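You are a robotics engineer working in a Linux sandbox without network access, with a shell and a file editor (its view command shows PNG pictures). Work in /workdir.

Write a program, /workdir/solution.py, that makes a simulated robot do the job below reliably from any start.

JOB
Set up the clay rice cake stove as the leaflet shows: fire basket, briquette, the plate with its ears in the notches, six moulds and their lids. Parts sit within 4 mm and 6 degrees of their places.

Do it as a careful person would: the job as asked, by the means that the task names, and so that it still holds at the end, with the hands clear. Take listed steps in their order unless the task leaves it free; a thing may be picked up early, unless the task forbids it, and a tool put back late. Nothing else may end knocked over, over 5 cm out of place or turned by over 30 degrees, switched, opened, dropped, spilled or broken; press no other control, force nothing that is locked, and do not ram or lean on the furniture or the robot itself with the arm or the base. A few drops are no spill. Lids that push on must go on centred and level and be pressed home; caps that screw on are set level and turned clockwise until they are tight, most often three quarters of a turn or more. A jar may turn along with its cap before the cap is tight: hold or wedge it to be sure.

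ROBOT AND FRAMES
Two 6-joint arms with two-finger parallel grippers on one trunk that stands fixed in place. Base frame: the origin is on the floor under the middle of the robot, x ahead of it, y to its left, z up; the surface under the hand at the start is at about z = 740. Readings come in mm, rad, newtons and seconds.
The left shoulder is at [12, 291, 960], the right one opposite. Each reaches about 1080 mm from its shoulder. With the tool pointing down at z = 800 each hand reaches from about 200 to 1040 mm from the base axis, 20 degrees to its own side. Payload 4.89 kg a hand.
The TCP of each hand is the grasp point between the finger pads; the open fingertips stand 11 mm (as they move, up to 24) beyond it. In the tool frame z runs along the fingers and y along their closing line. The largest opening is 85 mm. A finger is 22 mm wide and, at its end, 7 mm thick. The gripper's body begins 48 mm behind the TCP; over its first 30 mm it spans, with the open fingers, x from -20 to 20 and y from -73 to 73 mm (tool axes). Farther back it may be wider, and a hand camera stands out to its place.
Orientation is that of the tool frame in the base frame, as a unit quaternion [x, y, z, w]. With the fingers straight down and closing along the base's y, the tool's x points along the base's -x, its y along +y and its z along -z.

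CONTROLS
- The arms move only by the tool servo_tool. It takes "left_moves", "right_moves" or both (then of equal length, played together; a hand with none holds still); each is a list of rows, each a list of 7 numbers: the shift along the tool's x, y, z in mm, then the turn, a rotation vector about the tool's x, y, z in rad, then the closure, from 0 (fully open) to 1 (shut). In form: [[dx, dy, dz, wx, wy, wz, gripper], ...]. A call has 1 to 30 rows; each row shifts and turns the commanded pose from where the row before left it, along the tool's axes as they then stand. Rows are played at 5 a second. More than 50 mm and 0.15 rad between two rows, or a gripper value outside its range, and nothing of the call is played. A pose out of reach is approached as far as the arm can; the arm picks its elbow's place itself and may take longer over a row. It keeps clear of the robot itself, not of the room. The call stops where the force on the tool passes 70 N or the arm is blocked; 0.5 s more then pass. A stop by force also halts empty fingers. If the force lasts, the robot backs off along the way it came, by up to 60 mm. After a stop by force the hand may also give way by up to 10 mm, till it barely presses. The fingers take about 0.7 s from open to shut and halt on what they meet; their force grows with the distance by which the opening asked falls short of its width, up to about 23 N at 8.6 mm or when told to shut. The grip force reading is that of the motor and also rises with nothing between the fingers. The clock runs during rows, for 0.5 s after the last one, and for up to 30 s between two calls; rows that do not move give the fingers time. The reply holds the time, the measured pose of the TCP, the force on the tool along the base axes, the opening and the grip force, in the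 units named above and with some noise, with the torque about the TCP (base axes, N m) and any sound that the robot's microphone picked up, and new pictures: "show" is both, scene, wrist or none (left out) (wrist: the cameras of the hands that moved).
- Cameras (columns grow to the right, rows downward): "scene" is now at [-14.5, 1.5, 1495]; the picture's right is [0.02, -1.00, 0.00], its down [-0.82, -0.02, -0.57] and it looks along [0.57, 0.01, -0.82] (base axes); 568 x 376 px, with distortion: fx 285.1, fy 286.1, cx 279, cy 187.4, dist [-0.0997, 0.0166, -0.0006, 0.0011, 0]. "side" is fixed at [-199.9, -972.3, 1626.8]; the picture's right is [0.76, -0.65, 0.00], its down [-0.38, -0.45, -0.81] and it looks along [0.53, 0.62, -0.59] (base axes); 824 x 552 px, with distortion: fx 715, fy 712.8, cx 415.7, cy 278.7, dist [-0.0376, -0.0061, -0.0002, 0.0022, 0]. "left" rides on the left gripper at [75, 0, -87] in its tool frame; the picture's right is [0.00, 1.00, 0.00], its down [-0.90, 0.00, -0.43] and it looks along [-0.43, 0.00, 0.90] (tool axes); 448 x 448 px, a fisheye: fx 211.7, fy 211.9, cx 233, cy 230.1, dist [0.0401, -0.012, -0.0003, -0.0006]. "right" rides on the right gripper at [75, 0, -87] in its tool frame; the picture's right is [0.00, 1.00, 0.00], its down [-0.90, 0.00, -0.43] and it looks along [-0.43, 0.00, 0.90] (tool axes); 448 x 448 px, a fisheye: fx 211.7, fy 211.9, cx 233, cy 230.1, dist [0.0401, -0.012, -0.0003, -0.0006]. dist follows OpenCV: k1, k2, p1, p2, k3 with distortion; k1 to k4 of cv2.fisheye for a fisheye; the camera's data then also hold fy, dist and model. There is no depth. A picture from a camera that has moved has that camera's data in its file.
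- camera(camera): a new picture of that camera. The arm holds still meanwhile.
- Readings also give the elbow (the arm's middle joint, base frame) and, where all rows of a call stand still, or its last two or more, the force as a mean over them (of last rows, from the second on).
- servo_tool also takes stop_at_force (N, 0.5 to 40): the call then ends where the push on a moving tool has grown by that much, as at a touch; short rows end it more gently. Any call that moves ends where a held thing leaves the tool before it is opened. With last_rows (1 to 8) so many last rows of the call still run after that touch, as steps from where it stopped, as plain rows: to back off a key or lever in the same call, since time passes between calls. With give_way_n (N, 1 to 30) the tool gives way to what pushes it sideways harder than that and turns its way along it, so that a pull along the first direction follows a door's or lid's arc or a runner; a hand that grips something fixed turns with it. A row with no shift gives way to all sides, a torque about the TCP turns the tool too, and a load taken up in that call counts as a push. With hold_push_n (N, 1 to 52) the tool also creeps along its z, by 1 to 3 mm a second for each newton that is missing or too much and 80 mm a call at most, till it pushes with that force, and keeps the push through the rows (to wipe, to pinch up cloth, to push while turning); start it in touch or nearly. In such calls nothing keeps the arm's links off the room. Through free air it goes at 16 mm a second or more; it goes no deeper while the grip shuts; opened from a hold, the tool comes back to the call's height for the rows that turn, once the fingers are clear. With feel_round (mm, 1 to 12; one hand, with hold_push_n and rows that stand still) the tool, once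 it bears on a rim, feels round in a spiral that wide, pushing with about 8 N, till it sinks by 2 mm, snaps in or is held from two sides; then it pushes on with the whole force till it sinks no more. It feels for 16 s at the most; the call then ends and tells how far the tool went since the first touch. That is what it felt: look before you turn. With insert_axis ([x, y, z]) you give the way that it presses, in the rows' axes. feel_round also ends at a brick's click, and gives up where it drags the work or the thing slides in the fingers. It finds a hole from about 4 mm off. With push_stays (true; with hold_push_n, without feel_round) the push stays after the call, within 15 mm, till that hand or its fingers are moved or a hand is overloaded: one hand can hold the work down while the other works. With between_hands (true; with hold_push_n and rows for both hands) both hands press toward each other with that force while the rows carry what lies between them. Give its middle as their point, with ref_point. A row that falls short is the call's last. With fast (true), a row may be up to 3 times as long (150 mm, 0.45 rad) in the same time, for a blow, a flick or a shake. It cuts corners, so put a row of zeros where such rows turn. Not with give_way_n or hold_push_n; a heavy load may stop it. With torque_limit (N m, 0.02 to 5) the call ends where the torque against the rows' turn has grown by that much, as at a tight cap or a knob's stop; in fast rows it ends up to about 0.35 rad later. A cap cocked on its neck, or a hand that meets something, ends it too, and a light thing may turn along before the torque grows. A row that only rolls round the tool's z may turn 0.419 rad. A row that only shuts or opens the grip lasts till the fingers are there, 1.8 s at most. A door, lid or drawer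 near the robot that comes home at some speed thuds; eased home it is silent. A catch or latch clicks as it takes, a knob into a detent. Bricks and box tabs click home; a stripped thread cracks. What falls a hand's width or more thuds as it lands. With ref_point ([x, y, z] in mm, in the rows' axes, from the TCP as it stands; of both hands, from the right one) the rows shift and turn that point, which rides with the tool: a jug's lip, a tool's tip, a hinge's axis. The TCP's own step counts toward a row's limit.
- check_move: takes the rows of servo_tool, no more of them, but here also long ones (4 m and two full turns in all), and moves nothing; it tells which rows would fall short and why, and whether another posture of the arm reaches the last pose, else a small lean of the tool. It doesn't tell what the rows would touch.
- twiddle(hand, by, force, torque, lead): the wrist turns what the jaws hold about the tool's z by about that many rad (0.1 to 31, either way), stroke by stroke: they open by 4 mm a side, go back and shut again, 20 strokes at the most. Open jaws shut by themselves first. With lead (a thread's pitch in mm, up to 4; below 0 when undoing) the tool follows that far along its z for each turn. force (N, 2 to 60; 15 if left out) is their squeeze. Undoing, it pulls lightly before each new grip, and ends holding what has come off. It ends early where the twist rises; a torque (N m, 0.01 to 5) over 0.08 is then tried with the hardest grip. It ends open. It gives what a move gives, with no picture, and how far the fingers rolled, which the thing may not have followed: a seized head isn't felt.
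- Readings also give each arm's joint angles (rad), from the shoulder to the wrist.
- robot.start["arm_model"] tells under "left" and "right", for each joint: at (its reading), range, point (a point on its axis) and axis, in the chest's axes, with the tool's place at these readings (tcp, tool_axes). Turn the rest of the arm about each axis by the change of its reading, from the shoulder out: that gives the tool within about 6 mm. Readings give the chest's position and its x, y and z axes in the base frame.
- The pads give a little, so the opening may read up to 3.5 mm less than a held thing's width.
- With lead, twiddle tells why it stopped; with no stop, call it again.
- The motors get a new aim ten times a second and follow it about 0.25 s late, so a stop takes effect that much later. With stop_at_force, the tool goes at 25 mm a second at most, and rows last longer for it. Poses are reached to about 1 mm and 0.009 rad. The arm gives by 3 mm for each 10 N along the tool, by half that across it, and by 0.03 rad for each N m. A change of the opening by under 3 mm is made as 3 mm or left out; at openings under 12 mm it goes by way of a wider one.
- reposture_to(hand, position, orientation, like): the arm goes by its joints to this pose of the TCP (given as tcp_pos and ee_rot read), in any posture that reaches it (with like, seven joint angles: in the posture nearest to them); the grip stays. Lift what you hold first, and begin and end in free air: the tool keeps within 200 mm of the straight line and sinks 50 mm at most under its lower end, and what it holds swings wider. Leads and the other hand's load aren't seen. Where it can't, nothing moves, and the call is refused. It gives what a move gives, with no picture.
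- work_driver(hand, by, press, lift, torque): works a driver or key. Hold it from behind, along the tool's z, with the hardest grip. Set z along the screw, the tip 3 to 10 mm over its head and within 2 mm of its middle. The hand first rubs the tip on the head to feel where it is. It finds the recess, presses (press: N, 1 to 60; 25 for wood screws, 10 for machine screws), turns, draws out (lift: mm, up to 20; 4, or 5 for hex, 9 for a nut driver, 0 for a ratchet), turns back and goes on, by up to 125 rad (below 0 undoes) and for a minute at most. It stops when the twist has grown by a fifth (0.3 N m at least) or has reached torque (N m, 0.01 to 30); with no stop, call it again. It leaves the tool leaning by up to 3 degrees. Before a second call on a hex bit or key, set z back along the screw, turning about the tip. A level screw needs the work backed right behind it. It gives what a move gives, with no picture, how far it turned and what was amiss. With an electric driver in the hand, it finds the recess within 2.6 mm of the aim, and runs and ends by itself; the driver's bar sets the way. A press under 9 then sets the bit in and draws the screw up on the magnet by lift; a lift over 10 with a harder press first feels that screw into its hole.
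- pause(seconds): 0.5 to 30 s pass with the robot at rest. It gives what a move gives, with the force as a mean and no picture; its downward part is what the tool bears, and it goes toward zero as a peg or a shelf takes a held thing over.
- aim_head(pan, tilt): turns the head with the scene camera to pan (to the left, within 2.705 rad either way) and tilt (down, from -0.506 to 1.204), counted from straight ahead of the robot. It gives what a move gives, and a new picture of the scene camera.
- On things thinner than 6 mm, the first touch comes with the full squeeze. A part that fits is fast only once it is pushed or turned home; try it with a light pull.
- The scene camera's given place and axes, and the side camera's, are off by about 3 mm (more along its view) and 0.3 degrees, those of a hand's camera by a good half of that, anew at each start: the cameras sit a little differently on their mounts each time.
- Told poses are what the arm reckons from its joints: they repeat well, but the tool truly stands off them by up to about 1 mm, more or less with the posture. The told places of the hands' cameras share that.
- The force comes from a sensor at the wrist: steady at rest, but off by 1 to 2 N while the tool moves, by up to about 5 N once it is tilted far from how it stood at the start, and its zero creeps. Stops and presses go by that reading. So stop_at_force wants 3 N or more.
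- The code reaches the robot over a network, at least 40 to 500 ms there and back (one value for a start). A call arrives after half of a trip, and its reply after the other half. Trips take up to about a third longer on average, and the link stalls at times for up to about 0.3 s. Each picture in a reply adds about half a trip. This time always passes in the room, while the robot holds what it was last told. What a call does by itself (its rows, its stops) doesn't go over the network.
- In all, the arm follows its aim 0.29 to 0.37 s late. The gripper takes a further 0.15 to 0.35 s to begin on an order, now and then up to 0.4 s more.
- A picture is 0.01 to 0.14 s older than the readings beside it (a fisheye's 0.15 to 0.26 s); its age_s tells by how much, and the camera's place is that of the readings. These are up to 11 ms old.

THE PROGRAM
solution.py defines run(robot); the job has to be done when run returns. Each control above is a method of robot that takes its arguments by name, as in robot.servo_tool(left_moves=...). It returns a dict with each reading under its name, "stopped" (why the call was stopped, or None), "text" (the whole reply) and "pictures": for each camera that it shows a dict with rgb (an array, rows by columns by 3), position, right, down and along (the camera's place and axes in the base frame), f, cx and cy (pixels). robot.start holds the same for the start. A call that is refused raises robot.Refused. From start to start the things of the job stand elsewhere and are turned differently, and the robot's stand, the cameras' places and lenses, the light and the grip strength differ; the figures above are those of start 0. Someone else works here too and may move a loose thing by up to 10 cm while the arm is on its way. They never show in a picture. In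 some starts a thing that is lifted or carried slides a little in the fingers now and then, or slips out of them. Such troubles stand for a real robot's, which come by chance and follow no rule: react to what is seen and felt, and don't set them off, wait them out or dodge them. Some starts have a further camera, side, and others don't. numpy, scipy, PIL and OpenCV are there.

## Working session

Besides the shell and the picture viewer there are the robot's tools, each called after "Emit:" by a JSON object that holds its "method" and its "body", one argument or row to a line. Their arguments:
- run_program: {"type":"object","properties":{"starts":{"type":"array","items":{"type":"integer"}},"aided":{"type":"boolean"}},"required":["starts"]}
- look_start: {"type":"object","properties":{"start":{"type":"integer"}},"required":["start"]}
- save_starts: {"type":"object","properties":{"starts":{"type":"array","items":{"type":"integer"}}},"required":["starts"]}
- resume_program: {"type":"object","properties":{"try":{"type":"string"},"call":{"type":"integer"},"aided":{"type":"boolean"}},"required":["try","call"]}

Start 0 reads:
clock: 0.0
left_tcp_pos: [551.6, 95.9, 1127.3]
left_ee_rot: [0.0, 1.0, 0.001, -0.001]
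left_contact_force: [0.0, 0.0, 0.0]
left_wrist_torque: [0.0, 0.0, 0.0]
left_opening: 85.2
left_gripper_force: 0.1
left_joint angles: [0.354, 0.194, 0.0, 1.396, 1.588, 1.571, 0.354]
left_elbow: [134.0, 384.9, 1376.8]
right_tcp_pos: [487.0, -386.9, 1118.9]
right_ee_rot: [0.001, 1.0, -0.002, 0.0]
right_contact_force: [0.0, 0.0, 0.0]
right_wrist_torque: [0.0, 0.0, 0.0]
right_opening: 85.2
right_gripper_force: 0.1
right_joint angles: [-0.239, -0.201, 0.0, 1.812, 1.611, 1.573, -0.237]
right_elbow: [-20.9, -392.9, 1375.8]
chest position: [-0.0, -0.0, 959.9]
chest axes: [[1.0, 0.0, 0.0], [0.0, 1.0, 0.0], [0.0, 0.0, 1.0]]
head pan, tilt: [0.019, 0.969]
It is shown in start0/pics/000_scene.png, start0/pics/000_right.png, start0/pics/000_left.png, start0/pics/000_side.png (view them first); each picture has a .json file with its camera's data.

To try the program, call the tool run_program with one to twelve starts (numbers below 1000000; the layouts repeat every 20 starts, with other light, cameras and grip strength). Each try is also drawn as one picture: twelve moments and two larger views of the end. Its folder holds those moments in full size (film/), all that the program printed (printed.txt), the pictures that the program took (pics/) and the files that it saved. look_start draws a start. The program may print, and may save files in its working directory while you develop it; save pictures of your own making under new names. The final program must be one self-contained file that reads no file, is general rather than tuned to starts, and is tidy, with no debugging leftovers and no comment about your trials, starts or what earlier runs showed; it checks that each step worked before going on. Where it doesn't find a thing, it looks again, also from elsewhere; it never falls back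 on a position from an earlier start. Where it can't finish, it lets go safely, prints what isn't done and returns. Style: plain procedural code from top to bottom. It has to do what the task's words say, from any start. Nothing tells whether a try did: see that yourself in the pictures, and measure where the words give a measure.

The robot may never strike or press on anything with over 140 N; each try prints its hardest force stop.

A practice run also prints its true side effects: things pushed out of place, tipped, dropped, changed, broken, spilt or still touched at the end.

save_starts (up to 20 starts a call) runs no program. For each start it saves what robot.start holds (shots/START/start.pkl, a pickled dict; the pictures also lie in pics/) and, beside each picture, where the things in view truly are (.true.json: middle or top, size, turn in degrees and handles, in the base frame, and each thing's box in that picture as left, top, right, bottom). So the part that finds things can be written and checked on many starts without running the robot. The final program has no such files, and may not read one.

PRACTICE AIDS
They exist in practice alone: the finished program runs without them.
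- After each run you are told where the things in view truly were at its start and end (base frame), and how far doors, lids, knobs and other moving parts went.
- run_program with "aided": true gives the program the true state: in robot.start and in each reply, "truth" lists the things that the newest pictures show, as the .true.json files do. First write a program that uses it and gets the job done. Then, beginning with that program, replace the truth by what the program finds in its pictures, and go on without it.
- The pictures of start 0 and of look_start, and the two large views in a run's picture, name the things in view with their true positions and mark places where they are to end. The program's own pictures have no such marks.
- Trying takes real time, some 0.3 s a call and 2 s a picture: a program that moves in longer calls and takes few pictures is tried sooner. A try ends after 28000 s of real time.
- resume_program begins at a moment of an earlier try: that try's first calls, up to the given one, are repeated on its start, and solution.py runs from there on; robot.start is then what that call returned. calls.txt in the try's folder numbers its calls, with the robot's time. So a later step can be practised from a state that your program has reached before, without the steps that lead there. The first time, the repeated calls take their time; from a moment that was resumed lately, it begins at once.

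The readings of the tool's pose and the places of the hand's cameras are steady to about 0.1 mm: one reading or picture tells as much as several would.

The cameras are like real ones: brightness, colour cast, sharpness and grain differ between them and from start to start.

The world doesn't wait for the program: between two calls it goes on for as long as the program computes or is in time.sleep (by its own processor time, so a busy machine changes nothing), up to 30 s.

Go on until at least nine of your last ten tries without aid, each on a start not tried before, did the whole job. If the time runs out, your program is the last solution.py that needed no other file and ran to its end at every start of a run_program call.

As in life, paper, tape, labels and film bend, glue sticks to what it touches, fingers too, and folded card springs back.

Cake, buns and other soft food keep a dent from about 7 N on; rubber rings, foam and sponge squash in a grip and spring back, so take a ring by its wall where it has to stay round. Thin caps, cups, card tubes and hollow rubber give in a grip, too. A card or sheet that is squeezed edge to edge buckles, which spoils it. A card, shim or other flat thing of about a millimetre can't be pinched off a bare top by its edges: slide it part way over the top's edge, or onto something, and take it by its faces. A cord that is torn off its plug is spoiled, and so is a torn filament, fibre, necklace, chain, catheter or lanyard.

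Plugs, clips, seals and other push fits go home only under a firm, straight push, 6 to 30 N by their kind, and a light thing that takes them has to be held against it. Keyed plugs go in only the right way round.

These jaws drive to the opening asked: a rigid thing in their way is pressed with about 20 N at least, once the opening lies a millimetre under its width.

```bash
cd /workdir; ls -laR . | head -50; cat start0/pics/*.json; nproc; free -g; python3 -V
```

```text
.:
total 16
drwxr-xr-x  4 agent agent 4096 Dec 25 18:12 .
drwxr-xr-x 22 root  root  4096 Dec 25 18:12 ..
drwxr-xr-x  2 agent agent 4096 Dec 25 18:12 pics
drwxr-xr-x  3 agent agent 4096 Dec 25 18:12 start0

./pics:
total 8
drwxr-xr-x 2 agent agent 4096 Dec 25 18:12 .
drwxr-xr-x 4 agent agent 4096 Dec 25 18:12 ..

./start0:
total 12
drwxr-xr-x 3 agent agent 4096 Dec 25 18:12 .
drwxr-xr-x 4 agent agent 4096 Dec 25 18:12 ..
drwxr-xr-x 2 agent agent 4096 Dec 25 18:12 pics

./start0/pics:
total 1536
drwxr-xr-x 2 agent agent   4096 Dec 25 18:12 .
drwxr-xr-x 3 agent agent   4096 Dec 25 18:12 ..
-rw-r--r-- 1 agent agent    271 Jan  1  1970 000_left.json
-rw-r--r-- 1 agent agent 337475 Jan  1  1970 000_left.png
-rw-r--r-- 1 agent agent    271 Jan  1  1970 000_right.json
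-rw-r--r-- 1 agent agent 276774 Jan  1  1970 000_right.png
-rw-r--r-- 1 agent agent    271 Jan  1  1970 000_scene.json
-rw-r--r-- 1 agent agent 330673 Jan  1  1970 000_scene.png
-rw-r--r-- 1 agent agent    277 Jan  1  1970 000_side.json
-rw-r--r-- 1 agent agent 596369 Jan  1  1970 000_side.png
{"position": [476.6, 96.6, 1215.3], "right": [-0.0002, 1.0, -0.0004], "down": [0.9024, 0.0003, 0.4309], "along": [0.4309, -0.0003, -0.9024], "f": 211.7, "cx": 233.0, "cy": 230.1, "fy": 211.9, "dist": [0.0401, -0.012, -0.0003, -0.0006], "model": "fisheye", "age_s": 0.167}{"position": [411.0, -386.6, 1206.6], "right": [0.0009, 1.0, -0.0041], "down": [0.9017, 0.001, 0.4323], "along": [0.4323, -0.0041, -0.9017], "f": 211.7, "cx": 233.0, "cy": 230.1, "fy": 211.9, "dist": [0.0401, -0.012, -0.0003, -0.0006], "model": "fisheye", "age_s": 0.221}{"position": [-14.5, 1.5, 1495.0], "right": [0.02, -0.9998, 0.0], "down": [-0.8237, -0.0165, -0.5667], "along": [0.5666, 0.0113, -0.8239], "f": 285.1, "cx": 279.0, "cy": 187.4, "fy": 286.1, "dist": [-0.0997, 0.0166, -0.0006, 0.0011, 0], "model": "radial", "age_s": 0.137}{"position": [-199.9, -972.3, 1626.8], "right": [0.7603, -0.6496, 0.0], "down": [-0.3811, -0.4461, -0.8098], "along": [0.526, 0.6157, -0.5867], "f": 715.0, "cx": 415.7, "cy": 278.7, "fy": 712.8, "dist": [-0.0376, -0.0061, -0.0002, 0.0022, 0], "model": "radial", "age_s": 0.123}2
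               total        used        free      shared  buff/cache   available
Mem:               3           0           3           0           0           3
Swap:              0           0           0
Python 3.13.15
```

View /workdir/start0/pics/000_scene.png

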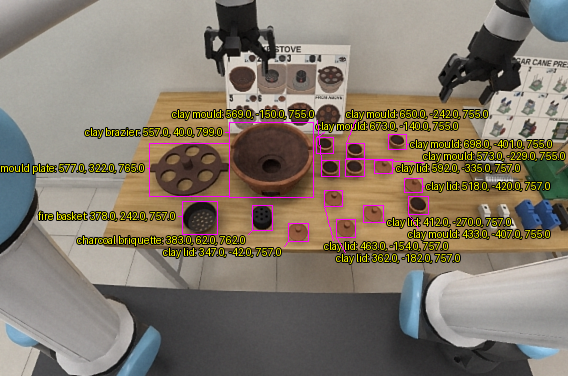

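View /workdir/start0/pics/000_right.png

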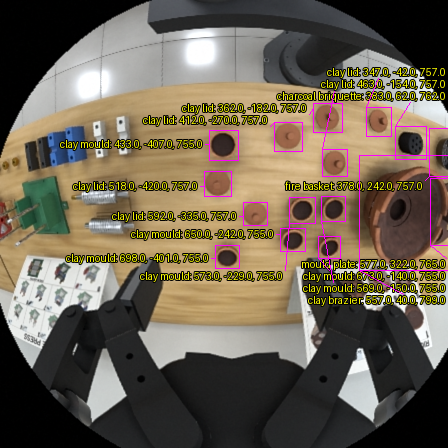

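View /workdir/start0/pics/000_left.png

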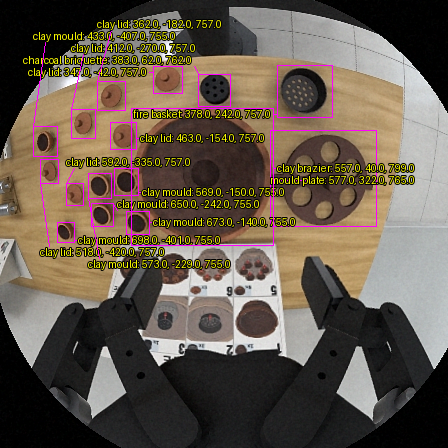

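View /workdir/start0/pics/000_side.png

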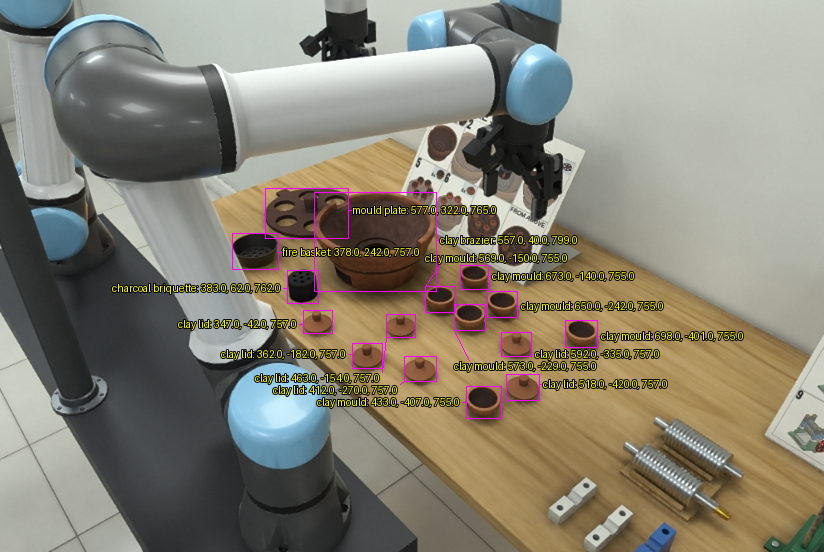

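Emit:
{"method": "save_starts", "body": {
  "starts": [0,1,2,3,4,5,6,7,8,9,10,11,12,13,14,15,16,17,18,19]
}}

```text
shots/0: start.pkl, pics/000_scene.true.json, pics/000_right.true.json, pics/000_left.true.json, pics/000_side.true.json
shots/1: start.pkl, pics/000_scene.true.json, pics/000_right.true.json, pics/000_left.true.json, pics/000_side.true.json
shots/2: start.pkl, pics/000_scene.true.json, pics/000_right.true.json, pics/000_left.true.json, pics/000_side.true.json
shots/3: start.pkl, pics/000_scene.true.json, pics/000_right.true.json, pics/000_left.true.json, pics/000_side.true.json
shots/4: start.pkl, pics/000_scene.true.json, pics/000_right.true.json, pics/000_left.true.json, pics/000_side.true.json
shots/5: start.pkl, pics/000_scene.true.json, pics/000_right.true.json, pics/000_left.true.json, pics/000_side.true.json
shots/6: start.pkl, pics/000_scene.true.json, pics/000_right.true.json, pics/000_left.true.json, pics/000_side.true.json
shots/7: start.pkl, pics/000_scene.true.json, pics/000_right.true.json, pics/000_left.true.json, pics/000_side.true.json
shots/8: start.pkl, pics/000_scene.true.json, pics/000_right.true.json, pics/000_left.true.json, pics/000_side.true.json
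shots/9: start.pkl, pics/000_scene.true.json, pics/000_right.true.json, pics/000_left.true.json, pics/000_side.true.json
shots/10: start.pkl, pics/000_scene.true.json, pics/000_right.true.json, pics/000_left.true.json, pics/000_side.true.json
shots/11: start.pkl, pics/000_scene.true.json, pics/000_right.true.json, pics/000_left.true.json, pics/000_side.true.json
shots/12: start.pkl, pics/000_scene.true.json, pics/000_right.true.json, pics/000_left.true.json, pics/000_side.true.json
shots/13: start.pkl, pics/000_scene.true.json, pics/000_right.true.json, pics/000_left.true.json, pics/000_side.true.json
shots/14: start.pkl, pics/000_scene.true.json, pics/000_right.true.json, pics/000_left.true.json, pics/000_side.true.json
shots/15: start.pkl, pics/000_scene.true.json, pics/000_right.true.json, pics/000_left.true.json, pics/000_side.true.json
shots/16: start.pkl, pics/000_scene.true.json, pics/000_right.true.json, pics/000_left.true.json, pics/000_side.true.json
shots/17: start.pkl, pics/000_scene.true.json, pics/000_right.true.json, pics/000_left.true.json, pics/000_side.true.json
shots/18: start.pkl, pics/000_scene.true.json, pics/000_right.true.json, pics/000_left.true.json, pics/000_side.true.json
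shots/19: start.pkl, pics/000_scene.true.json, pics/000_right.true.json, pics/000_left.true.json, pics/000_side.true.json
```

```bash
cd /workdir; ls -R shots/0; cat shots/0/pics/000_scene.true.json; echo; python3 -c "
import pickle,numpy as np
s=pickle.load(open('shots/0/start.pkl','rb'))
for k,v in s.items():
    if k=='pictures':
        for c,p in v.items():
            print(c,{kk:(vv.shape if kk=='rgb' else vv) for kk,vv in p.items()})
    else: print(k,repr(v))
"; pip list 2>/dev/null
```

```text
shots/0:
pics
start.pkl

shots/0/pics:
000_left.json
000_left.png
000_left.true.json
000_right.json
000_right.png
000_right.true.json
000_scene.json
000_scene.png
000_scene.true.json
000_side.json
000_side.png
000_side.true.json
{"time_s": 0.0, "things": [{"name": "fire basket", "centre": [378.0, 242.0, 757.0], "size": [97.0, 97.0, 34.0], "yaw": -103.0, "tilt": 0, "foot_top_z": [740.0, 774.0], "box": [182, 201, 217, 234]}, {"name": "charcoal briquette", "centre": [383.0, 62.0, 762.0], "size": [58.0, 58.0, 44.0], "yaw": 4.0, "tilt": 0, "foot_top_z": [740.0, 784.0], "box": [252, 205, 272, 230]}, {"name": "mould plate", "centre": [577.0, 322.0, 765.0], "size": [268.0, 224.0, 51.0], "yaw": -89.0, "tilt": 0, "foot_top_z": [740.0, 791.0], "box": [149, 143, 229, 196]}, {"name": "clay mould", "centre": [673.0, -140.0, 755.0], "size": [55.0, 58.0, 30.0], "yaw": -42.0, "tilt": 0, "foot_top_z": [740.0, 770.0], "box": [316, 137, 333, 153]}, {"name": "clay lid", "centre": [463.0, -154.0, 757.0], "size": [56.0, 56.0, 35.0], "yaw": -112.0, "tilt": 0, "foot_top_z": [740.0, 775.0], "box": [324, 190, 342, 206]}, {"name": "clay mould", "centre": [650.0, -242.0, 755.0], "size": [55.0, 58.0, 30.0], "yaw": -85.0, "tilt": 0, "foot_top_z": [740.0, 770.0], "box": [346, 143, 364, 158]}, {"name":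 "clay lid", "centre": [592.0, -335.0, 757.0], "size": [56.0, 56.0, 35.0], "yaw": 75.0, "tilt": 0, "foot_top_z": [740.0, 775.0], "box": [374, 159, 392, 173]}, {"name": "clay mould", "centre": [698.0, -401.0, 755.0], "size": [55.0, 58.0, 30.0], "yaw": 21.0, "tilt": 0, "foot_top_z": [740.0, 770.0], "box": [388, 134, 406, 149]}, {"name": "clay lid", "centre": [518.0, -420.0, 757.0], "size": [56.0, 56.0, 35.0], "yaw": 179.0, "tilt": 0, "foot_top_z": [740.0, 775.0], "box": [404, 178, 422, 192]}, {"name": "clay mould", "centre": [569.0, -150.0, 755.0], "size": [55.0, 58.0, 30.0], "yaw": -78.0, "tilt": 0, "foot_top_z": [740.0, 770.0], "box": [321, 160, 339, 176]}, {"name": "clay lid", "centre": [347.0, -42.0, 757.0], "size": [56.0, 56.0, 35.0], "yaw": 73.0, "tilt": 0, "foot_top_z": [740.0, 775.0], "box": [288, 223, 308, 241]}, {"name": "clay mould", "centre": [573.0, -229.0, 755.0], "size": [55.0, 58.0, 30.0], "yaw": -90.0, "tilt": 0, "foot_top_z": [740.0, 770.0], "box": [345, 159, 364, 176]}, {"name": "clay lid", "centre": [412.0, -270.0, 757.0], "size": [56.0, 56.0, 35.0], "yaw": 94.0, "tilt": 0, "foot_top_z": [740.0, 775.0], "box": [363, 205, 383, 222]}, {"name": "clay mould", "centre": [433.0, -407.0, 755.0], "size": [55.0, 58.0, 30.0], "yaw": 29.0, "tilt": 0, "foot_top_z": [740.0, 770.0], "box": [408, 196, 428, 214]}, {"name": "clay lid", "centre": [362.0, -182.0, 757.0], "size": [56.0, 56.0, 35.0], "yaw": 177.0, "tilt": 0, "foot_top_z": [740.0, 775.0], "box": [336, 219, 355, 237]}, {"name": "clay brazier", "centre": [557.0, 40.0, 799.0], "size": [249.0, 249.0, 118.0], "yaw": -90.0, "tilt": 0, "foot_top_z": [740.0, 858.0], "box": [229, 122, 313, 197]}]}
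stopped None
text 'clock: 0.0\nleft_tcp_pos: [551.6, 95.9, 1127.3]\nleft_ee_rot: [0.0, 1.0, 0.001, -0.001]\nleft_contact_force: [0.0, 0.0, 0.0]\nleft_wrist_torque: [0.0, 0.0, 0.0]\nleft_opening: 85.2\nleft_gripper_force: 0.1\nleft_joint angles: [0.354, 0.194, 0.0, 1.396, 1.588, 1.571, 0.354]\nleft_elbow: [134.0, 384.9, 1376.8]\nright_tcp_pos: [487.0, -386.9, 1118.9]\nright_ee_rot: [0.001, 1.0, -0.002, 0.0]\nright_contact_force: [0.0, 0.0, 0.0]\nright_wrist_torque: [0.0, 0.0, 0.0]\nright_opening: 85.2\nright_gripper_force: 0.1\nright_joint angles: [-0.239, -0.201, 0.0, 1.812, 1.611, 1.573, -0.237]\nright_elbow: [-20.9, -392.9, 1375.8]\nchest position: [-0.0, -0.0, 959.9]\nchest axes: [[1.0, 0.0, 0.0], [0.0, 1.0, 0.0], [0.0, 0.0, 1.0]]\nhead pan, tilt: [0.019, 0.969]'
clock 0.0
left_tcp_pos [551.6, 95.9, 1127.3]
left_ee_rot [0.0, 1.0, 0.001, -0.001]
left_contact_force [0.0, 0.0, 0.0]
left_wrist_torque [0.0, 0.0, 0.0]
left_opening 85.2
left_gripper_force 0.1
left_joint angles [0.354, 0.194, 0.0, 1.396, 1.588, 1.571, 0.354]
left_elbow [134.0, 384.9, 1376.8]
right_tcp_pos [487.0, -386.9, 1118.9]
right_ee_rot [0.001, 1.0, -0.002, 0.0]
right_contact_force [0.0, 0.0, 0.0]
right_wrist_torque [0.0, 0.0, 0.0]
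right_opening 85.2
right_gripper_force 0.1
right_joint angles [-0.239, -0.201, 0.0, 1.812, 1.611, 1.573, -0.237]
right_elbow [-20.9, -392.9, 1375.8]
chest position [-0.0, -0.0, 959.9]
chest axes [[1.0, 0.0, 0.0], [0.0, 1.0, 0.0], [0.0, 0.0, 1.0]]
head pan, tilt [0.019, 0.969]
scene {'position': array([ -14.5,    1.5, 1495. ]), 'right': array([ 0.02  , -0.9998,  0.    ]), 'down': array([-0.8237, -0.0165, -0.5667]), 'along': array([ 0.5666,  0.0113, -0.8239]), 'f': 285.1, 'cx': 279.0, 'cy': 187.4, 'fy': 286.1, 'dist': array([-0.0997,  0.0166, -0.0006,  0.0011,  0.    ]), 'model': 'radial', 'age_s': 0.137, 'rgb': (376, 568, 3)}
right {'position': array([ 411. , -386.6, 1206.6]), 'right': array([ 9.0e-04,  1.0e+00, -4.1e-03]), 'down': array([0.9017, 0.001 , 0.4323]), 'along': array([ 0.4323, -0.0041, -0.9017]), 'f': 211.7, 'cx': 233.0, 'cy': 230.1, 'fy': 211.9, 'dist': array([ 0.0401, -0.012 , -0.0003, -0.0006]), 'model': 'fisheye', 'age_s': 0.221, 'rgb': (448, 448, 3)}
left {'position': array([ 476.6,   96.6, 1215.3]), 'right': array([-2.e-04,  1.e+00, -4.e-04]), 'down': array([9.024e-01, 3.000e-04, 4.309e-01]), 'along': array([ 4.309e-01, -3.000e-04, -9.024e-01]), 'f': 211.7, 'cx': 233.0, 'cy': 230.1, 'fy': 211.9, 'dist': array([ 0.0401, -0.012 , -0.0003, -0.0006]), 'model': 'fisheye', 'age_s': 0.167, 'rgb': (448, 448, 3)}
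side {'position': array([-199.9, -972.3, 1626.8]), 'right': array([ 0.7603, -0.6496,  0.    ]), 'down': array([-0.3811, -0.4461, -0.8098]), 'along': array([ 0.526 ,  0.6157, -0.5867]), 'f': 715.0, 'cx': 415.7, 'cy': 278.7, 'fy': 712.8, 'dist': array([-0.0376, -0.0061, -0.0002,  0.0022,  0.    ]), 'model': 'radial', 'age_s': 0.123, 'rgb': (552, 824, 3)}
arm_model {'left': {'at': [0.3536, 0.19391, 0.0, 1.39591, 1.58808, 1.57132, 0.35395], 'range': [[-2.96706, 2.96706], [-1.65806, 1.95477], [0.0, 0.0], [0.03491, 2.86234], [-1.15192, 4.76475], [-2.96706, 2.96706], [-3.05433, 3.05433]], 'point': [[60.0, 420.0, 0.0], [12.2, 290.5, 0.0], [12.2, 290.5, 0.0], [134.4, 385.1, 417.0], [502.1, 249.4, 409.6], [458.1, 130.2, 409.6], [551.8, 95.7, 309.4]], 'axis': [[0.0, 0.0, -1.0], [0.3462, 0.9381, 0.0], [0.0, 0.0, 0.0], [0.3462, 0.9381, 0.0], [-0.3462, -0.9381, 0.0], [0.9381, -0.3462, -0.0018], [0.0015, -0.0011, 1.0]], 'slides': [False, False, False, False, False, False, False], 'tcp': [551.6, 95.9, 167.4], 'tool_axes': [[-1.0, -0.0004, 0.0015], [-0.0004, 1.0, 0.0011], [-0.0015, 0.0011, -1.0]]}, 'right': {'at': [-0.23928, -0.20124, 0.0, 1.81165, 1.61146, 1.57341, -0.23806], 'range': [[-2.96706, 2.96706], [-1.65806, 1.95477], [0.0, 0.0], [0.03491, 2.86234], [-1.15192, 4.76475], [-2.96706, 2.96706], [-3.05433, 3.05433]], 'point': [[60.0, -420.0, 0.0], [92.7, -285.9, 0.0], [92.7, -285.9, 0.0], [-20.8, -393.1, 416.4], [359.7, -485.9, 400.8], [389.8, -362.5, 400.8], [487.0, -386.5, 300.9]], 'axis': [[0.0, 0.0, 1.0], [0.237, 0.9715, 0.0], [0.0, 0.0, 0.0], [0.237, 0.9715, 0.0], [-0.237, -0.9715, 0.0], [-0.9715, 0.237, -0.001], [0.0003, -0.0028, -1.0]], 'slides': [False, False, False, False, False, False, False], 'tcp': [487.0, -386.9, 158.9], 'tool_axes': [[-1.0, 0.0012, -0.0003], [0.0012, 1.0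, -0.0028], [0.0003, -0.0028, -1.0]]}}
```

```bash
cd /workdir; mkdir -p dev; python3 -c "
import pickle,json,numpy as np
from PIL import Image
for i in range(20):
    s=pickle.load(open(f'shots/{i}/start.pkl','rb'))
    th={}
    for c in ['scene','left','right','side']:
        try: t=json.load(open(f'shots/{i}/pics/000_{c}.true.json'))
        except: continue
        for x in t['things']:
            th[(x['name'],tuple(x['centre']))]=x
    print('==',i,list(s['pictures']),s['left_tcp_pos'],s['right_tcp_pos'],s['head pan, tilt'],s['chest position'],s['pictures']['scene']['position'])
    for k in sorted(th):
        x=th[k]
        if 'mould'==x['name'][-5:] or 'lid' in x['name']: continue
        print('  ',x['name'],x['centre'],x['size'],x['yaw'],x['foot_top_z'])
    for n in ['clay mould','clay lid']:
        L=[th[k] for k in sorted(th) if k[0]==n]
        print('  ',n,len(L),L[0]['size'],[tuple(int(v) for v in x['centre'][:2]) for x in L])
ims=[Image.open(f'shots/{i}/pics/000_scene.png') for i in range(20)]
print([im.size for im in ims])
for k in range(0,20,6):
    W=Image.new('RGB',(568*3,376*2))
    for j,im in enumerate(ims[k:k+6]): W.paste(im,((j%3)*568,(j//3)*376))
    W.save(f'dev/scenes{k}.png')
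"
```

```text
== 0 ['scene', 'right', 'left', 'side'] [551.6, 95.9, 1127.3] [487.0, -386.9, 1118.9] [0.019, 0.969] [-0.0, -0.0, 959.9] [ -14.5    1.5 1495. ]
   charcoal briquette [383.0, 62.0, 762.0] [58.0, 58.0, 44.0] 4.0 [740.0, 784.0]
   clay brazier [557.0, 40.0, 799.0] [249.0, 249.0, 118.0] -90.0 [740.0, 858.0]
   fire basket [378.0, 242.0, 757.0] [97.0, 97.0, 34.0] -103.0 [740.0, 774.0]
   mould plate [577.0, 322.0, 765.0] [268.0, 224.0, 51.0] -89.0 [740.0, 791.0]
   clay mould 6 [55.0, 58.0, 30.0] [(433, -407), (569, -150), (573, -229), (650, -242), (673, -140), (698, -401)]
   clay lid 6 [56.0, 56.0, 35.0] [(347, -42), (362, -182), (412, -270), (463, -154), (518, -420), (592, -335)]
== 1 ['scene', 'right', 'left', 'side'] [538.8, 153.4, 1034.8] [693.4, -415.6, 1049.9] [0.005, 0.826] [0.0, 0.1, 960.0] [-6.5000e+00  4.0000e-01  1.5059e+03]
   charcoal briquette [610.0, 186.0, 762.0] [58.0, 58.0, 44.0] 21.0 [740.0, 784.0]
   clay brazier [757.0, -10.0, 799.0] [249.0, 249.0, 118.0] -90.0 [740.0, 858.0]
   fire basket [576.0, 300.0, 757.0] [97.0, 97.0, 34.0] -171.0 [740.0, 774.0]
   mould plate [777.0, 279.0, 765.0] [268.0, 224.0, 51.0] -89.0 [740.0, 791.0]
   clay mould 6 [55.0, 58.0, 30.0] [(651, -491), (690, -304), (739, -205), (838, -285), (869, -198), (958, -381)]
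   clay lid 6 [56.0, 56.0, 35.0] [(539, 35), (562, -189), (588, -299), (649, -192), (671, -394), (842, -459)]
== 2 ['scene', 'right', 'left', 'side'] [473.5, 26.0, 1113.0] [529.2, -463.5, 1108.3] [-0.024, 0.913] [-0.1, 0.0, 959.9] [ -11.1   -1.9 1499.1]
   charcoal briquette [480.0, 246.0, 762.0] [58.0, 58.0, 44.0] 143.0 [740.0, 784.0]
   clay brazier [607.0, -10.0, 799.0] [249.0, 249.0, 118.0] -90.0 [740.0, 858.0]
   fire basket [405.0, 89.0, 757.0] [97.0, 97.0, 34.0] -96.0 [740.0, 774.0]
   mould plate [687.0, 340.0, 765.0] [268.0, 224.0, 51.0] -3.0 [740.0, 791.0]
   clay mould 6 [55.0, 58.0, 30.0] [(500, -486), (595, -231), (599, -480), (682, -236), (710, -319), (793, -287)]
   clay lid 6 [56.0, 56.0, 35.0] [(383, -412), (397, -250), (406, -54), (495, -191), (503, -342), (593, -357)]
== 3 ['scene', 'right', 'left', 'side'] [557.3, 57.5, 1074.0] [628.3, -486.2, 1048.0] [-0.094, 0.929] [0.1, 0.1, 960.1] [ -12.3   -6.9 1498. ]
   charcoal briquette [403.0, -97.0, 762.0] [58.0, 58.0, 44.0] -148.0 [740.0, 784.0]
   clay brazier [607.0, -10.0, 799.0] [249.0, 249.0, 118.0] -90.0 [740.0, 858.0]
   fire basket [402.0, 213.0, 757.0] [97.0, 97.0, 34.0] 9.0 [740.0, 774.0]
   mould plate [626.0, 293.0, 765.0] [268.0, 224.0, 51.0] -6.0 [740.0, 791.0]
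   clay mould 6 [55.0, 58.0, 30.0] [(595, -332), (635, -245), (692, -380), (727, -203), (778, -434), (826, -306)]
   clay lid 6 [56.0, 56.0, 35.0] [(406, -194), (421, -279), (491, -476), (494, -376), (529, -216), (681, -484)]
== 4 ['scene', 'right', 'left', 'side'] [551.0, 101.8, 1092.3] [632.0, -484.2, 1079.5] [-0.038, 0.998] [-0.1, 0.1, 960.2] [ -16.3   -2.6 1492.9]
   charcoal briquette [311.0, 61.0, 762.0] [58.0, 58.0, 44.0] 122.0 [740.0, 784.0]
   clay brazier [507.0, -10.0, 799.0] [249.0, 249.0, 118.0] -90.0 [740.0, 858.0]
   fire basket [320.0, 211.0, 757.0] [97.0, 97.0, 34.0] 58.0 [740.0, 774.0]
   mould plate [521.0, 284.0, 765.0] [268.0, 224.0, 51.0] 93.0 [740.0, 791.0]
   clay mould 6 [55.0, 58.0, 30.0] [(454, -450), (505, -196), (517, -342), (587, -490), (610, -192), (683, -293)]
   clay lid 6 [56.0, 56.0, 35.0] [(308, -220), (316, -89), (327, -360), (402, -263), (402, -182), (414, -358)]
== 5 ['scene', 'right', 'left', 'side'] [573.8, 181.9, 1067.2] [508.8, -235.3, 1114.7] [0.113, 0.965] [0.0, -0.2, 960.2] [ -14.8    8.1 1495.2]
   charcoal briquette [355.0, 127.0, 762.0] [58.0, 58.0, 44.0] -173.0 [740.0, 784.0]
   clay brazier [557.0, 90.0, 799.0] [249.0, 249.0, 118.0] -90.0 [740.0, 858.0]
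   fire basket [368.0, 303.0, 757.0] [97.0, 97.0, 34.0] -95.0 [740.0, 774.0]
   mould plate [570.0, 397.0, 765.0] [268.0, 224.0, 51.0] 97.0 [740.0, 791.0]
   clay mould 6 [55.0, 58.0, 30.0] [(571, -208), (594, -121), (624, -411), (649, -304), (691, -91), (751, -261)]
   clay lid 6 [56.0, 56.0, 35.0] [(319, -259), (351, -154), (381, -67), (444, -320), (460, -180), (464, -89)]
== 6 ['scene', 'right', 'left', 'side'] [542.7, 139.2, 1133.5] [497.5, -350.8, 1033.7] [0.096, 0.969] [-0.2, -0.0, 960.1] [ -14.7    6.8 1495. ]
   charcoal briquette [407.0, 290.0, 762.0] [58.0, 58.0, 44.0] -102.0 [740.0, 784.0]
   clay brazier [557.0, 40.0, 799.0] [249.0, 249.0, 118.0] -90.0 [740.0, 858.0]
   fire basket [384.0, 161.0, 757.0] [97.0, 97.0, 34.0] -99.0 [740.0, 774.0]
   mould plate [590.0, 350.0, 765.0] [268.0, 224.0, 51.0] -82.0 [740.0, 791.0]
   clay mould 6 [55.0, 58.0, 30.0] [(538, -280), (577, -145), (600, -399), (632, -292), (683, -186), (815, -382)]
   clay lid 6 [56.0, 56.0, 35.0] [(343, -278), (362, -38), (380, -141), (418, -371), (422, -228), (458, -135)]
== 7 ['scene', 'right', 'left', 'side'] [556.8, -55.0, 1053.0] [386.2, -526.3, 1137.2] [-0.089, 0.981] [0.1, 0.1, 959.7] [ -15.5   -6.2 1494.1]
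   charcoal briquette [305.0, -56.0, 762.0] [58.0, 58.0, 44.0] -145.0 [740.0, 784.0]
   clay brazier [507.0, -60.0, 799.0] [249.0, 249.0, 118.0] -90.0 [740.0, 858.0]
   fire basket [330.0, 139.0, 757.0] [97.0, 97.0, 34.0] 175.0 [740.0, 774.0]
   mould plate [538.0, 262.0, 765.0] [268.0, 224.0, 51.0] 83.0 [740.0, 791.0]
   clay mould 6 [55.0, 58.0, 30.0] [(492, -521), (526, -238), (542, -327), (609, -436), (631, -259), (733, -302)]
   clay lid 6 [56.0, 56.0, 35.0] [(262, -258), (305, -159), (327, -444), (346, -245), (422, -236), (470, -415)]
== 8 ['scene', 'right', 'left', 'side'] [573.7, 163.2, 1063.8] [664.9, -362.6, 1051.6] [-0.012, 1.0] [-0.1, -0.1, 960.0] [-1.6300e+01 -9.0000e-01  1.4928e+03]
   charcoal briquette [310.0, 90.0, 762.0] [58.0, 58.0, 44.0] 63.0 [740.0, 784.0]
   clay brazier [507.0, 40.0, 799.0] [249.0, 249.0, 118.0] -90.0 [740.0, 858.0]
   fire basket [336.0, 293.0, 757.0] [97.0, 97.0, 34.0] -177.0 [740.0, 774.0]
   mould plate [532.0, 342.0, 765.0] [268.0, 224.0, 51.0] 82.0 [740.0, 791.0]
   clay mould 6 [55.0, 58.0, 30.0] [(329, -195), (493, -412), (591, -429), (592, -240), (647, -139), (673, -294)]
   clay lid 6 [56.0, 56.0, 35.0] [(285, -296), (326, -95), (380, -382), (407, -254), (411, -144), (511, -286)]
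== 9 ['scene', 'right', 'left', 'side'] [542.7, 138.5, 1086.9] [573.4, -256.9, 1110.1] [0.136, 0.942] [-0.0, 0.2, 960.1] [ -13.6    9.8 1497. ]
   charcoal briquette [320.0, 204.0, 762.0] [58.0, 58.0, 44.0] 10.0 [740.0, 784.0]
   clay brazier [557.0, 140.0, 799.0] [249.0, 249.0, 118.0] -90.0 [740.0, 858.0]
   fire basket [364.0, 395.0, 757.0] [97.0, 97.0, 34.0] -96.0 [740.0, 774.0]
   mould plate [562.0, 491.0, 765.0] [268.0, 224.0, 51.0] 87.0 [740.0, 791.0]
   clay mould 6 [55.0, 58.0, 30.0] [(461, -117), (521, -36), (615, -59), (647, -204), (747, -321), (772, -217)]
   clay lid 6 [56.0, 56.0, 35.0] [(340, -113), (375, 61), (402, -247), (515, -243), (568, -366), (809, -105)]
== 10 ['scene', 'right', 'left', 'side'] [472.8, -35.4, 1107.1] [402.1, -540.6, 1043.2] [-0.014, 1.058] [0.0, 0.0, 960.1] [-2.0000e+01 -9.0000e-01  1.4889e+03]
   charcoal briquette [258.0, -41.0, 762.0] [58.0, 58.0, 44.0] 120.0 [740.0, 784.0]
   clay brazier [457.0, -60.0, 799.0] [249.0, 249.0, 118.0] -90.0 [740.0, 858.0]
   fire basket [251.0, 109.0, 757.0] [97.0, 97.0, 34.0] 176.0 [740.0, 774.0]
   mould plate [446.0, 328.0, 765.0] [268.0, 224.0, 51.0] -5.0 [740.0, 791.0]
   clay mould 6 [55.0, 58.0, 30.0] [(442, -249), (462, -344), (468, -438), (544, -237), (553, -371), (569, -485)]
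   clay lid 6 [56.0, 56.0, 35.0] [(268, -404), (276, -162), (277, -284), (353, -354), (354, -272), (471, -555)]
== 11 ['scene', 'right', 'left', 'side'] [552.4, 94.9, 1078.2] [613.0, -332.5, 1084.4] [0.052, 1.004] [0.1, 0.2, 960.1] [ -16.7    3.7 1492.5]
   charcoal briquette [272.0, 56.0, 762.0] [58.0, 58.0, 44.0] 37.0 [740.0, 784.0]
   clay brazier [457.0, 40.0, 799.0] [249.0, 249.0, 118.0] -90.0 [740.0, 858.0]
   fire basket [281.0, 233.0, 757.0] [97.0, 97.0, 34.0] 89.0 [740.0, 774.0]
   mould plate [489.0, 371.0, 765.0] [268.0, 224.0, 51.0] 95.0 [740.0, 791.0]
   clay mould 6 [55.0, 58.0, 30.0] [(420, -422), (420, -297), (504, -187), (582, -130), (643, -230), (738, -206)]
   clay lid 6 [56.0, 56.0, 35.0] [(276, -138), (287, -30), (289, -367), (325, -229), (360, -136), (542, -358)]
== 12 ['scene', 'right', 'left', 'side'] [556.7, 63.3, 1049.6] [579.2, -344.8, 1058.2] [0.04, 0.951] [0.0, -0.1, 959.9] [ -13.4    2.9 1496.3]
   charcoal briquette [326.0, 30.0, 762.0] [58.0, 58.0, 44.0] 86.0 [740.0, 784.0]
   clay brazier [557.0, 40.0, 799.0] [249.0, 249.0, 118.0] -90.0 [740.0, 858.0]
   fire basket [355.0, 189.0, 757.0] [97.0, 97.0, 34.0] 74.0 [740.0, 774.0]
   mould plate [566.0, 342.0, 765.0] [268.0, 224.0, 51.0] -85.0 [740.0, 791.0]
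   clay mould 6 [55.0, 58.0, 30.0] [(445, -265), (545, -176), (655, -319), (669, -174), (739, -352), (807, -243)]
   clay lid 6 [56.0, 56.0, 35.0] [(344, -97), (353, -336), (353, -185), (443, -149), (493, -437), (537, -287)]
== 13 ['scene', 'right', 'left', 'side'] [614.5, 207.8, 1104.5] [638.9, -269.1, 1046.2] [0.089, 1.052] [0.0, 0.0, 959.9] [ -19.9    5.9 1489.2]
   charcoal briquette [274.0, 106.0, 762.0] [58.0, 58.0, 44.0] -117.0 [740.0, 784.0]
   fire basket [271.0, 262.0, 757.0] [97.0, 97.0, 34.0] -74.0 [740.0, 774.0]
   leaflet [738.0, 84.0, 873.0] [420.0, 193.0, 265.0] -86.0 [740.0, 1005.0]
   mould plate [478.0, 383.0, 765.0] [268.0, 224.0, 51.0] -94.0 [740.0, 791.0]
   clay mould 6 [55.0, 58.0, 30.0] [(399, -427), (399, -317), (435, -134), (528, -257), (549, -147), (701, -320)]
   clay lid 6 [56.0, 56.0, 35.0] [(232, -284), (259, -74), (278, -177), (309, -368), (514, -382), (687, -195)]
== 14 ['scene', 'right', 'left', 'side'] [552.8, 90.2, 1093.4] [505.4, -349.4, 1066.0] [0.122, 1.026] [0.1, 0.0, 960.3] [ -18.5    8.3 1491. ]
   charcoal briquette [325.0, 68.0, 762.0] [58.0, 58.0, 44.0] 68.0 [740.0, 784.0]
   clay brazier [507.0, 40.0, 799.0] [249.0, 249.0, 118.0] -90.0 [740.0, 858.0]
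   fire basket [329.0, 238.0, 757.0] [97.0, 97.0, 34.0] -13.0 [740.0, 774.0]
   mould plate [546.0, 339.0, 765.0] [268.0, 224.0, 51.0] -85.0 [740.0, 791.0]
   clay mould 6 [55.0, 58.0, 30.0] [(471, -262), (506, -354), (515, -137), (659, -159), (686, -390), (729, -259)]
   clay lid 6 [56.0, 56.0, 35.0] [(286, -350), (298, -250), (309, -105), (381, -280), (396, -366), (560, -252)]
== 15 ['scene', 'right', 'left', 'side'] [557.1, 61.1, 1090.2] [443.0, -424.8, 1129.8] [0.03, 1.035] [0.1, -0.1, 960.0] [ -18.5    2.  1490.4]
   charcoal briquette [236.0, 53.0, 762.0] [58.0, 58.0, 44.0] 23.0 [740.0, 784.0]
   clay brazier [457.0, -10.0, 799.0] [249.0, 249.0, 118.0] -90.0 [740.0, 858.0]
   fire basket [271.0, 157.0, 757.0] [97.0, 97.0, 34.0] -93.0 [740.0, 774.0]
   mould plate [453.0, 341.0, 765.0] [268.0, 224.0, 51.0] 3.0 [740.0, 791.0]
   clay mould 6 [55.0, 58.0, 30.0] [(386, -325), (456, -192), (551, -376), (572, -209), (601, -500), (690, -254)]
   clay lid 6 [56.0, 56.0, 35.0] [(257, -187), (276, -325), (284, -113), (350, -214), (361, -434), (477, -278)]
== 16 ['scene', 'right', 'left', 'side'] [550.9, 100.4, 1095.9] [660.5, -395.2, 1051.9] [0.138, 0.998] [-0.0, -0.1, 959.9] [ -16.9    9.6 1492.9]
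   charcoal briquette [313.0, 122.0, 762.0] [58.0, 58.0, 44.0] -154.0 [740.0, 784.0]
   clay brazier [507.0, 40.0, 799.0] [249.0, 249.0, 118.0] -90.0 [740.0, 858.0]
   fire basket [350.0, 267.0, 757.0] [97.0, 97.0, 34.0] 97.0 [740.0, 774.0]
   mould plate [544.0, 355.0, 765.0] [268.0, 224.0, 51.0] -86.0 [740.0, 791.0]
   clay mould 6 [55.0, 58.0, 30.0] [(442, -334), (499, -145), (506, -235), (594, -227), (676, -406), (751, -228)]
   clay lid 6 [56.0, 56.0, 35.0] [(304, -260), (314, -146), (316, -23), (333, -353), (407, -215), (420, -133)]
== 17 ['scene', 'right', 'left', 'side'] [543.5, 137.4, 1052.9] [633.3, -329.7, 1106.7] [-0.021, 0.925] [-0.0, -0.1, 960.0] [ -11.9   -1.5 1498.2]
   charcoal briquette [351.0, -36.0, 762.0] [58.0, 58.0, 44.0] 1.0 [740.0, 784.0]
   clay brazier [557.0, 40.0, 799.0] [249.0, 249.0, 118.0] -90.0 [740.0, 858.0]
   fire basket [375.0, 201.0, 757.0] [97.0, 97.0, 34.0] -79.0 [740.0, 774.0]
   mould plate [593.0, 358.0, 765.0] [268.0, 224.0, 51.0] -92.0 [740.0, 791.0]
   clay mould 6 [55.0, 58.0, 30.0] [(370, 67), (454, -436), (456, -133), (675, -166), (696, -302), (834, -335)]
   clay lid 6 [56.0, 56.0, 35.0] [(350, -343), (353, -136), (431, -220), (436, -341), (551, -414), (585, -203)]
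== 18 ['scene', 'right', 'left', 'side'] [626.9, 198.0, 1100.9] [650.9, -295.6, 1097.4] [0.211, 0.958] [0.0, 0.0, 959.9] [ -15.4   15.2 1495.7]
   charcoal briquette [414.0, 168.0, 762.0] [58.0, 58.0, 44.0] -128.0 [740.0, 784.0]
   clay brazier [607.0, 140.0, 799.0] [249.0, 249.0, 118.0] -90.0 [740.0, 858.0]
   fire basket [406.0, 424.0, 757.0] [97.0, 97.0, 34.0] 29.0 [740.0, 774.0]
   mould plate [624.0, 503.0, 765.0] [268.0, 224.0, 51.0] 178.0 [740.0, 791.0]
   clay mould 6 [55.0, 58.0, 30.0] [(408, -79), (477, -284), (631, -362), (692, -182), (705, -42), (800, -272)]
   clay lid 6 [56.0, 56.0, 35.0] [(364, 74), (376, -227), (470, -165), (487, -60), (579, -50), (595, -168)]
== 19 ['scene', 'right', 'left', 'side'] [552.8, 93.4, 1097.6] [497.5, -258.6, 1137.6] [0.171, 1.068] [0.1, 0.0, 959.9] [ -21.7   11.2 1488.2]
   charcoal briquette [274.0, 136.0, 762.0] [58.0, 58.0, 44.0] -137.0 [740.0, 784.0]
   clay brazier [457.0, 90.0, 799.0] [249.0, 249.0, 118.0] -90.0 [740.0, 858.0]
   fire basket [272.0, 266.0, 757.0] [97.0, 97.0, 34.0] -90.0 [740.0, 774.0]
   mould plate [402.0, 447.0, 765.0] [268.0, 224.0, 51.0] 179.0 [740.0, 791.0]
   clay mould 6 [55.0, 58.0, 30.0] [(452, -190), (497, -265), (553, -81), (563, -177), (567, -413), (685, -339)]
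   clay lid 6 [56.0, 56.0, 35.0] [(255, -87), (311, -187), (350, -79), (358, -278), (368, -373), (452, -106)]
[(568, 376), (568, 376), (568, 376), (568, 376), (568, 376), (568, 376), (568, 376), (568, 376), (568, 376), (568, 376), (568, 376), (568, 376), (568, 376), (568, 376), (568, 376), (568, 376), (568, 376), (568, 376), (568, 376), (568, 376)]
```

View /workdir/dev/scenes0.png

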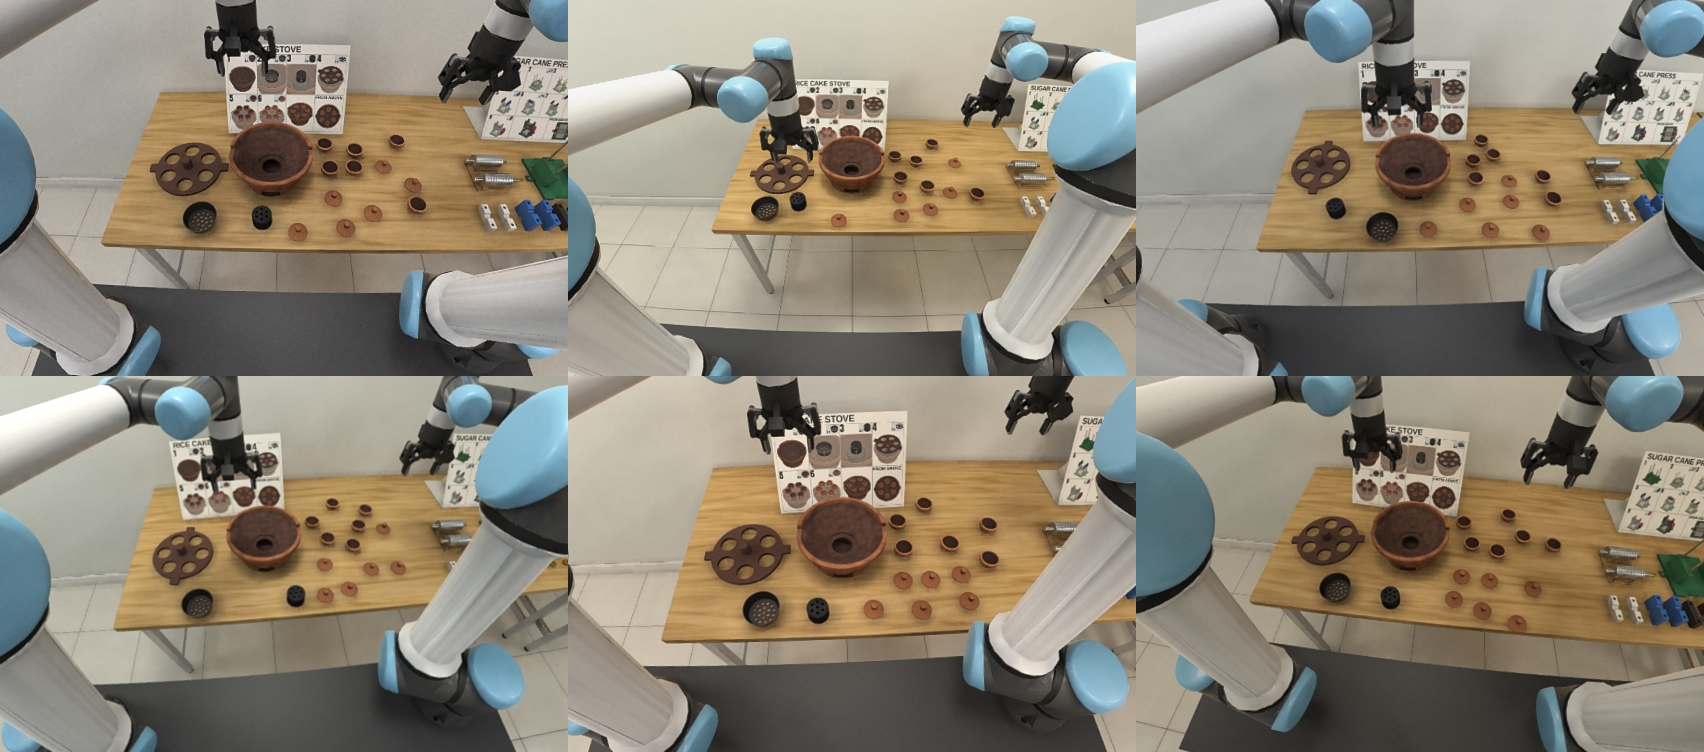

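View /workdir/dev/scenes12.png

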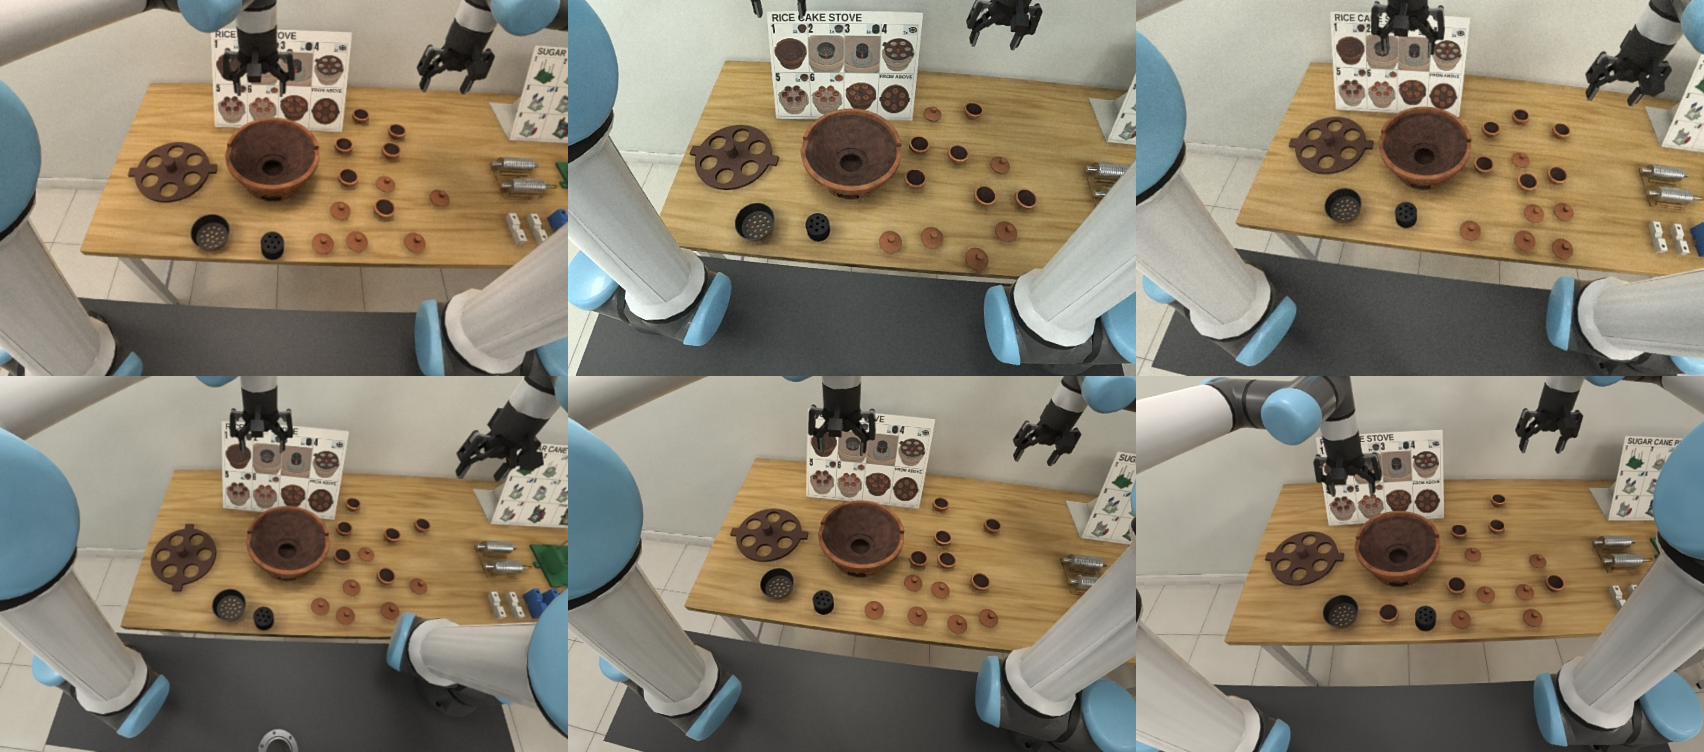

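```bash
cd /workdir; cat > solution.py <<'EOF'
import numpy as np, pickle
from scipy.spatial.transform import Rotation as Rot

DOWN = np.array([[-1.,0,0],[0,1,0],[0,0,-1]])
def rz(a): return Rot.from_euler('z',a,degrees=True).as_matrix()
def ry(a): return Rot.from_euler('y',a,degrees=True).as_matrix()
S={}
def pose(h):
    return np.array(S['r'][h+'_tcp_pos'],float), Rot.from_quat(S['r'][h+'_ee_rot']).as_matrix()
def move(robot,h,p,R,g=0,step=40,**kw):
    p0,R0=pose(h)
    w=Rot.from_matrix(R0.T@R).as_rotvec()
    n=int(max(1,np.ceil(np.linalg.norm(np.array(p)-p0)/step),np.ceil(np.linalg.norm(w)/0.14)))
    rows=[];Rc=R0
    for i in range(n):
        d=Rc.T@(np.array(p)-p0)/n
        rows.append([*map(float,d),*map(float,w/n),g]);Rc=Rc@Rot.from_rotvec(w/n).as_matrix()
    rows.append([0,0,0,0,0,0,g])
    for i in range(0,len(rows),30):
        S['r']=robot.servo_tool(**{h+'_moves':rows[i:i+30]},**kw)
    print('move',h,np.round(p,1),S['r'][h+'_tcp_pos'],S['r']['stopped'],S['r']['clock'])
shots=[]
def snap(robot,h,name):
    r=robot.camera(camera=h)
    shots.append((name,r['pictures'][h],r.get('truth')))
    return r
def run(robot):
    S['r']=robot.start
    T=robot.start['truth']
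    print(type(T), T if len(str(T))<300 else str(T)[:600])
    B=np.array([557,40,740.])
    move(robot,'left',B+[40,0,330],ry(-35)@DOWN); r=snap(robot,'left','leaflet')
    print(r['text'])
    move(robot,'left',B+[120,100,260],ry(-35)@DOWN); snap(robot,'left','leafletL')
    move(robot,'left',B+[120,-100,260],ry(-35)@DOWN); snap(robot,'left','leafletR')
    move(robot,'left',B+[120,-100,190],ry(-35)@DOWN); snap(robot,'left','leafletR2')
    move(robot,'left',B+[120,100,190],ry(-35)@DOWN); snap(robot,'left','leafletL2')
    move(robot,'left',B+[40,0,220],DOWN); snap(robot,'left','brazier')
    move(robot,'left',B+[-60,0,170],DOWN); snap(robot,'left','brazier2')
    move(robot,'left',[577,322,900],DOWN); snap(robot,'left','plate')
    move(robot,'left',[577,322,825],DOWN); snap(robot,'left','plate2')
    move(robot,'left',[378,242,825],DOWN); snap(robot,'left','basket')
    move(robot,'left',[378,62,825],DOWN); snap(robot,'left','briq')
    move(robot,'right',[433,-407,850],DOWN); snap(robot,'right','mould')
    move(robot,'right',[433,-407,800],DOWN); snap(robot,'right','mould2')
    move(robot,'right',[412,-270,800],DOWN); snap(robot,'right','lid')
    move(robot,'right',[412,-330,820],ry(-35)@DOWN); snap(robot,'right','obl')
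    pickle.dump(shots,open('shots.pkl','wb'))
EOF
```

```text
(no output)
```

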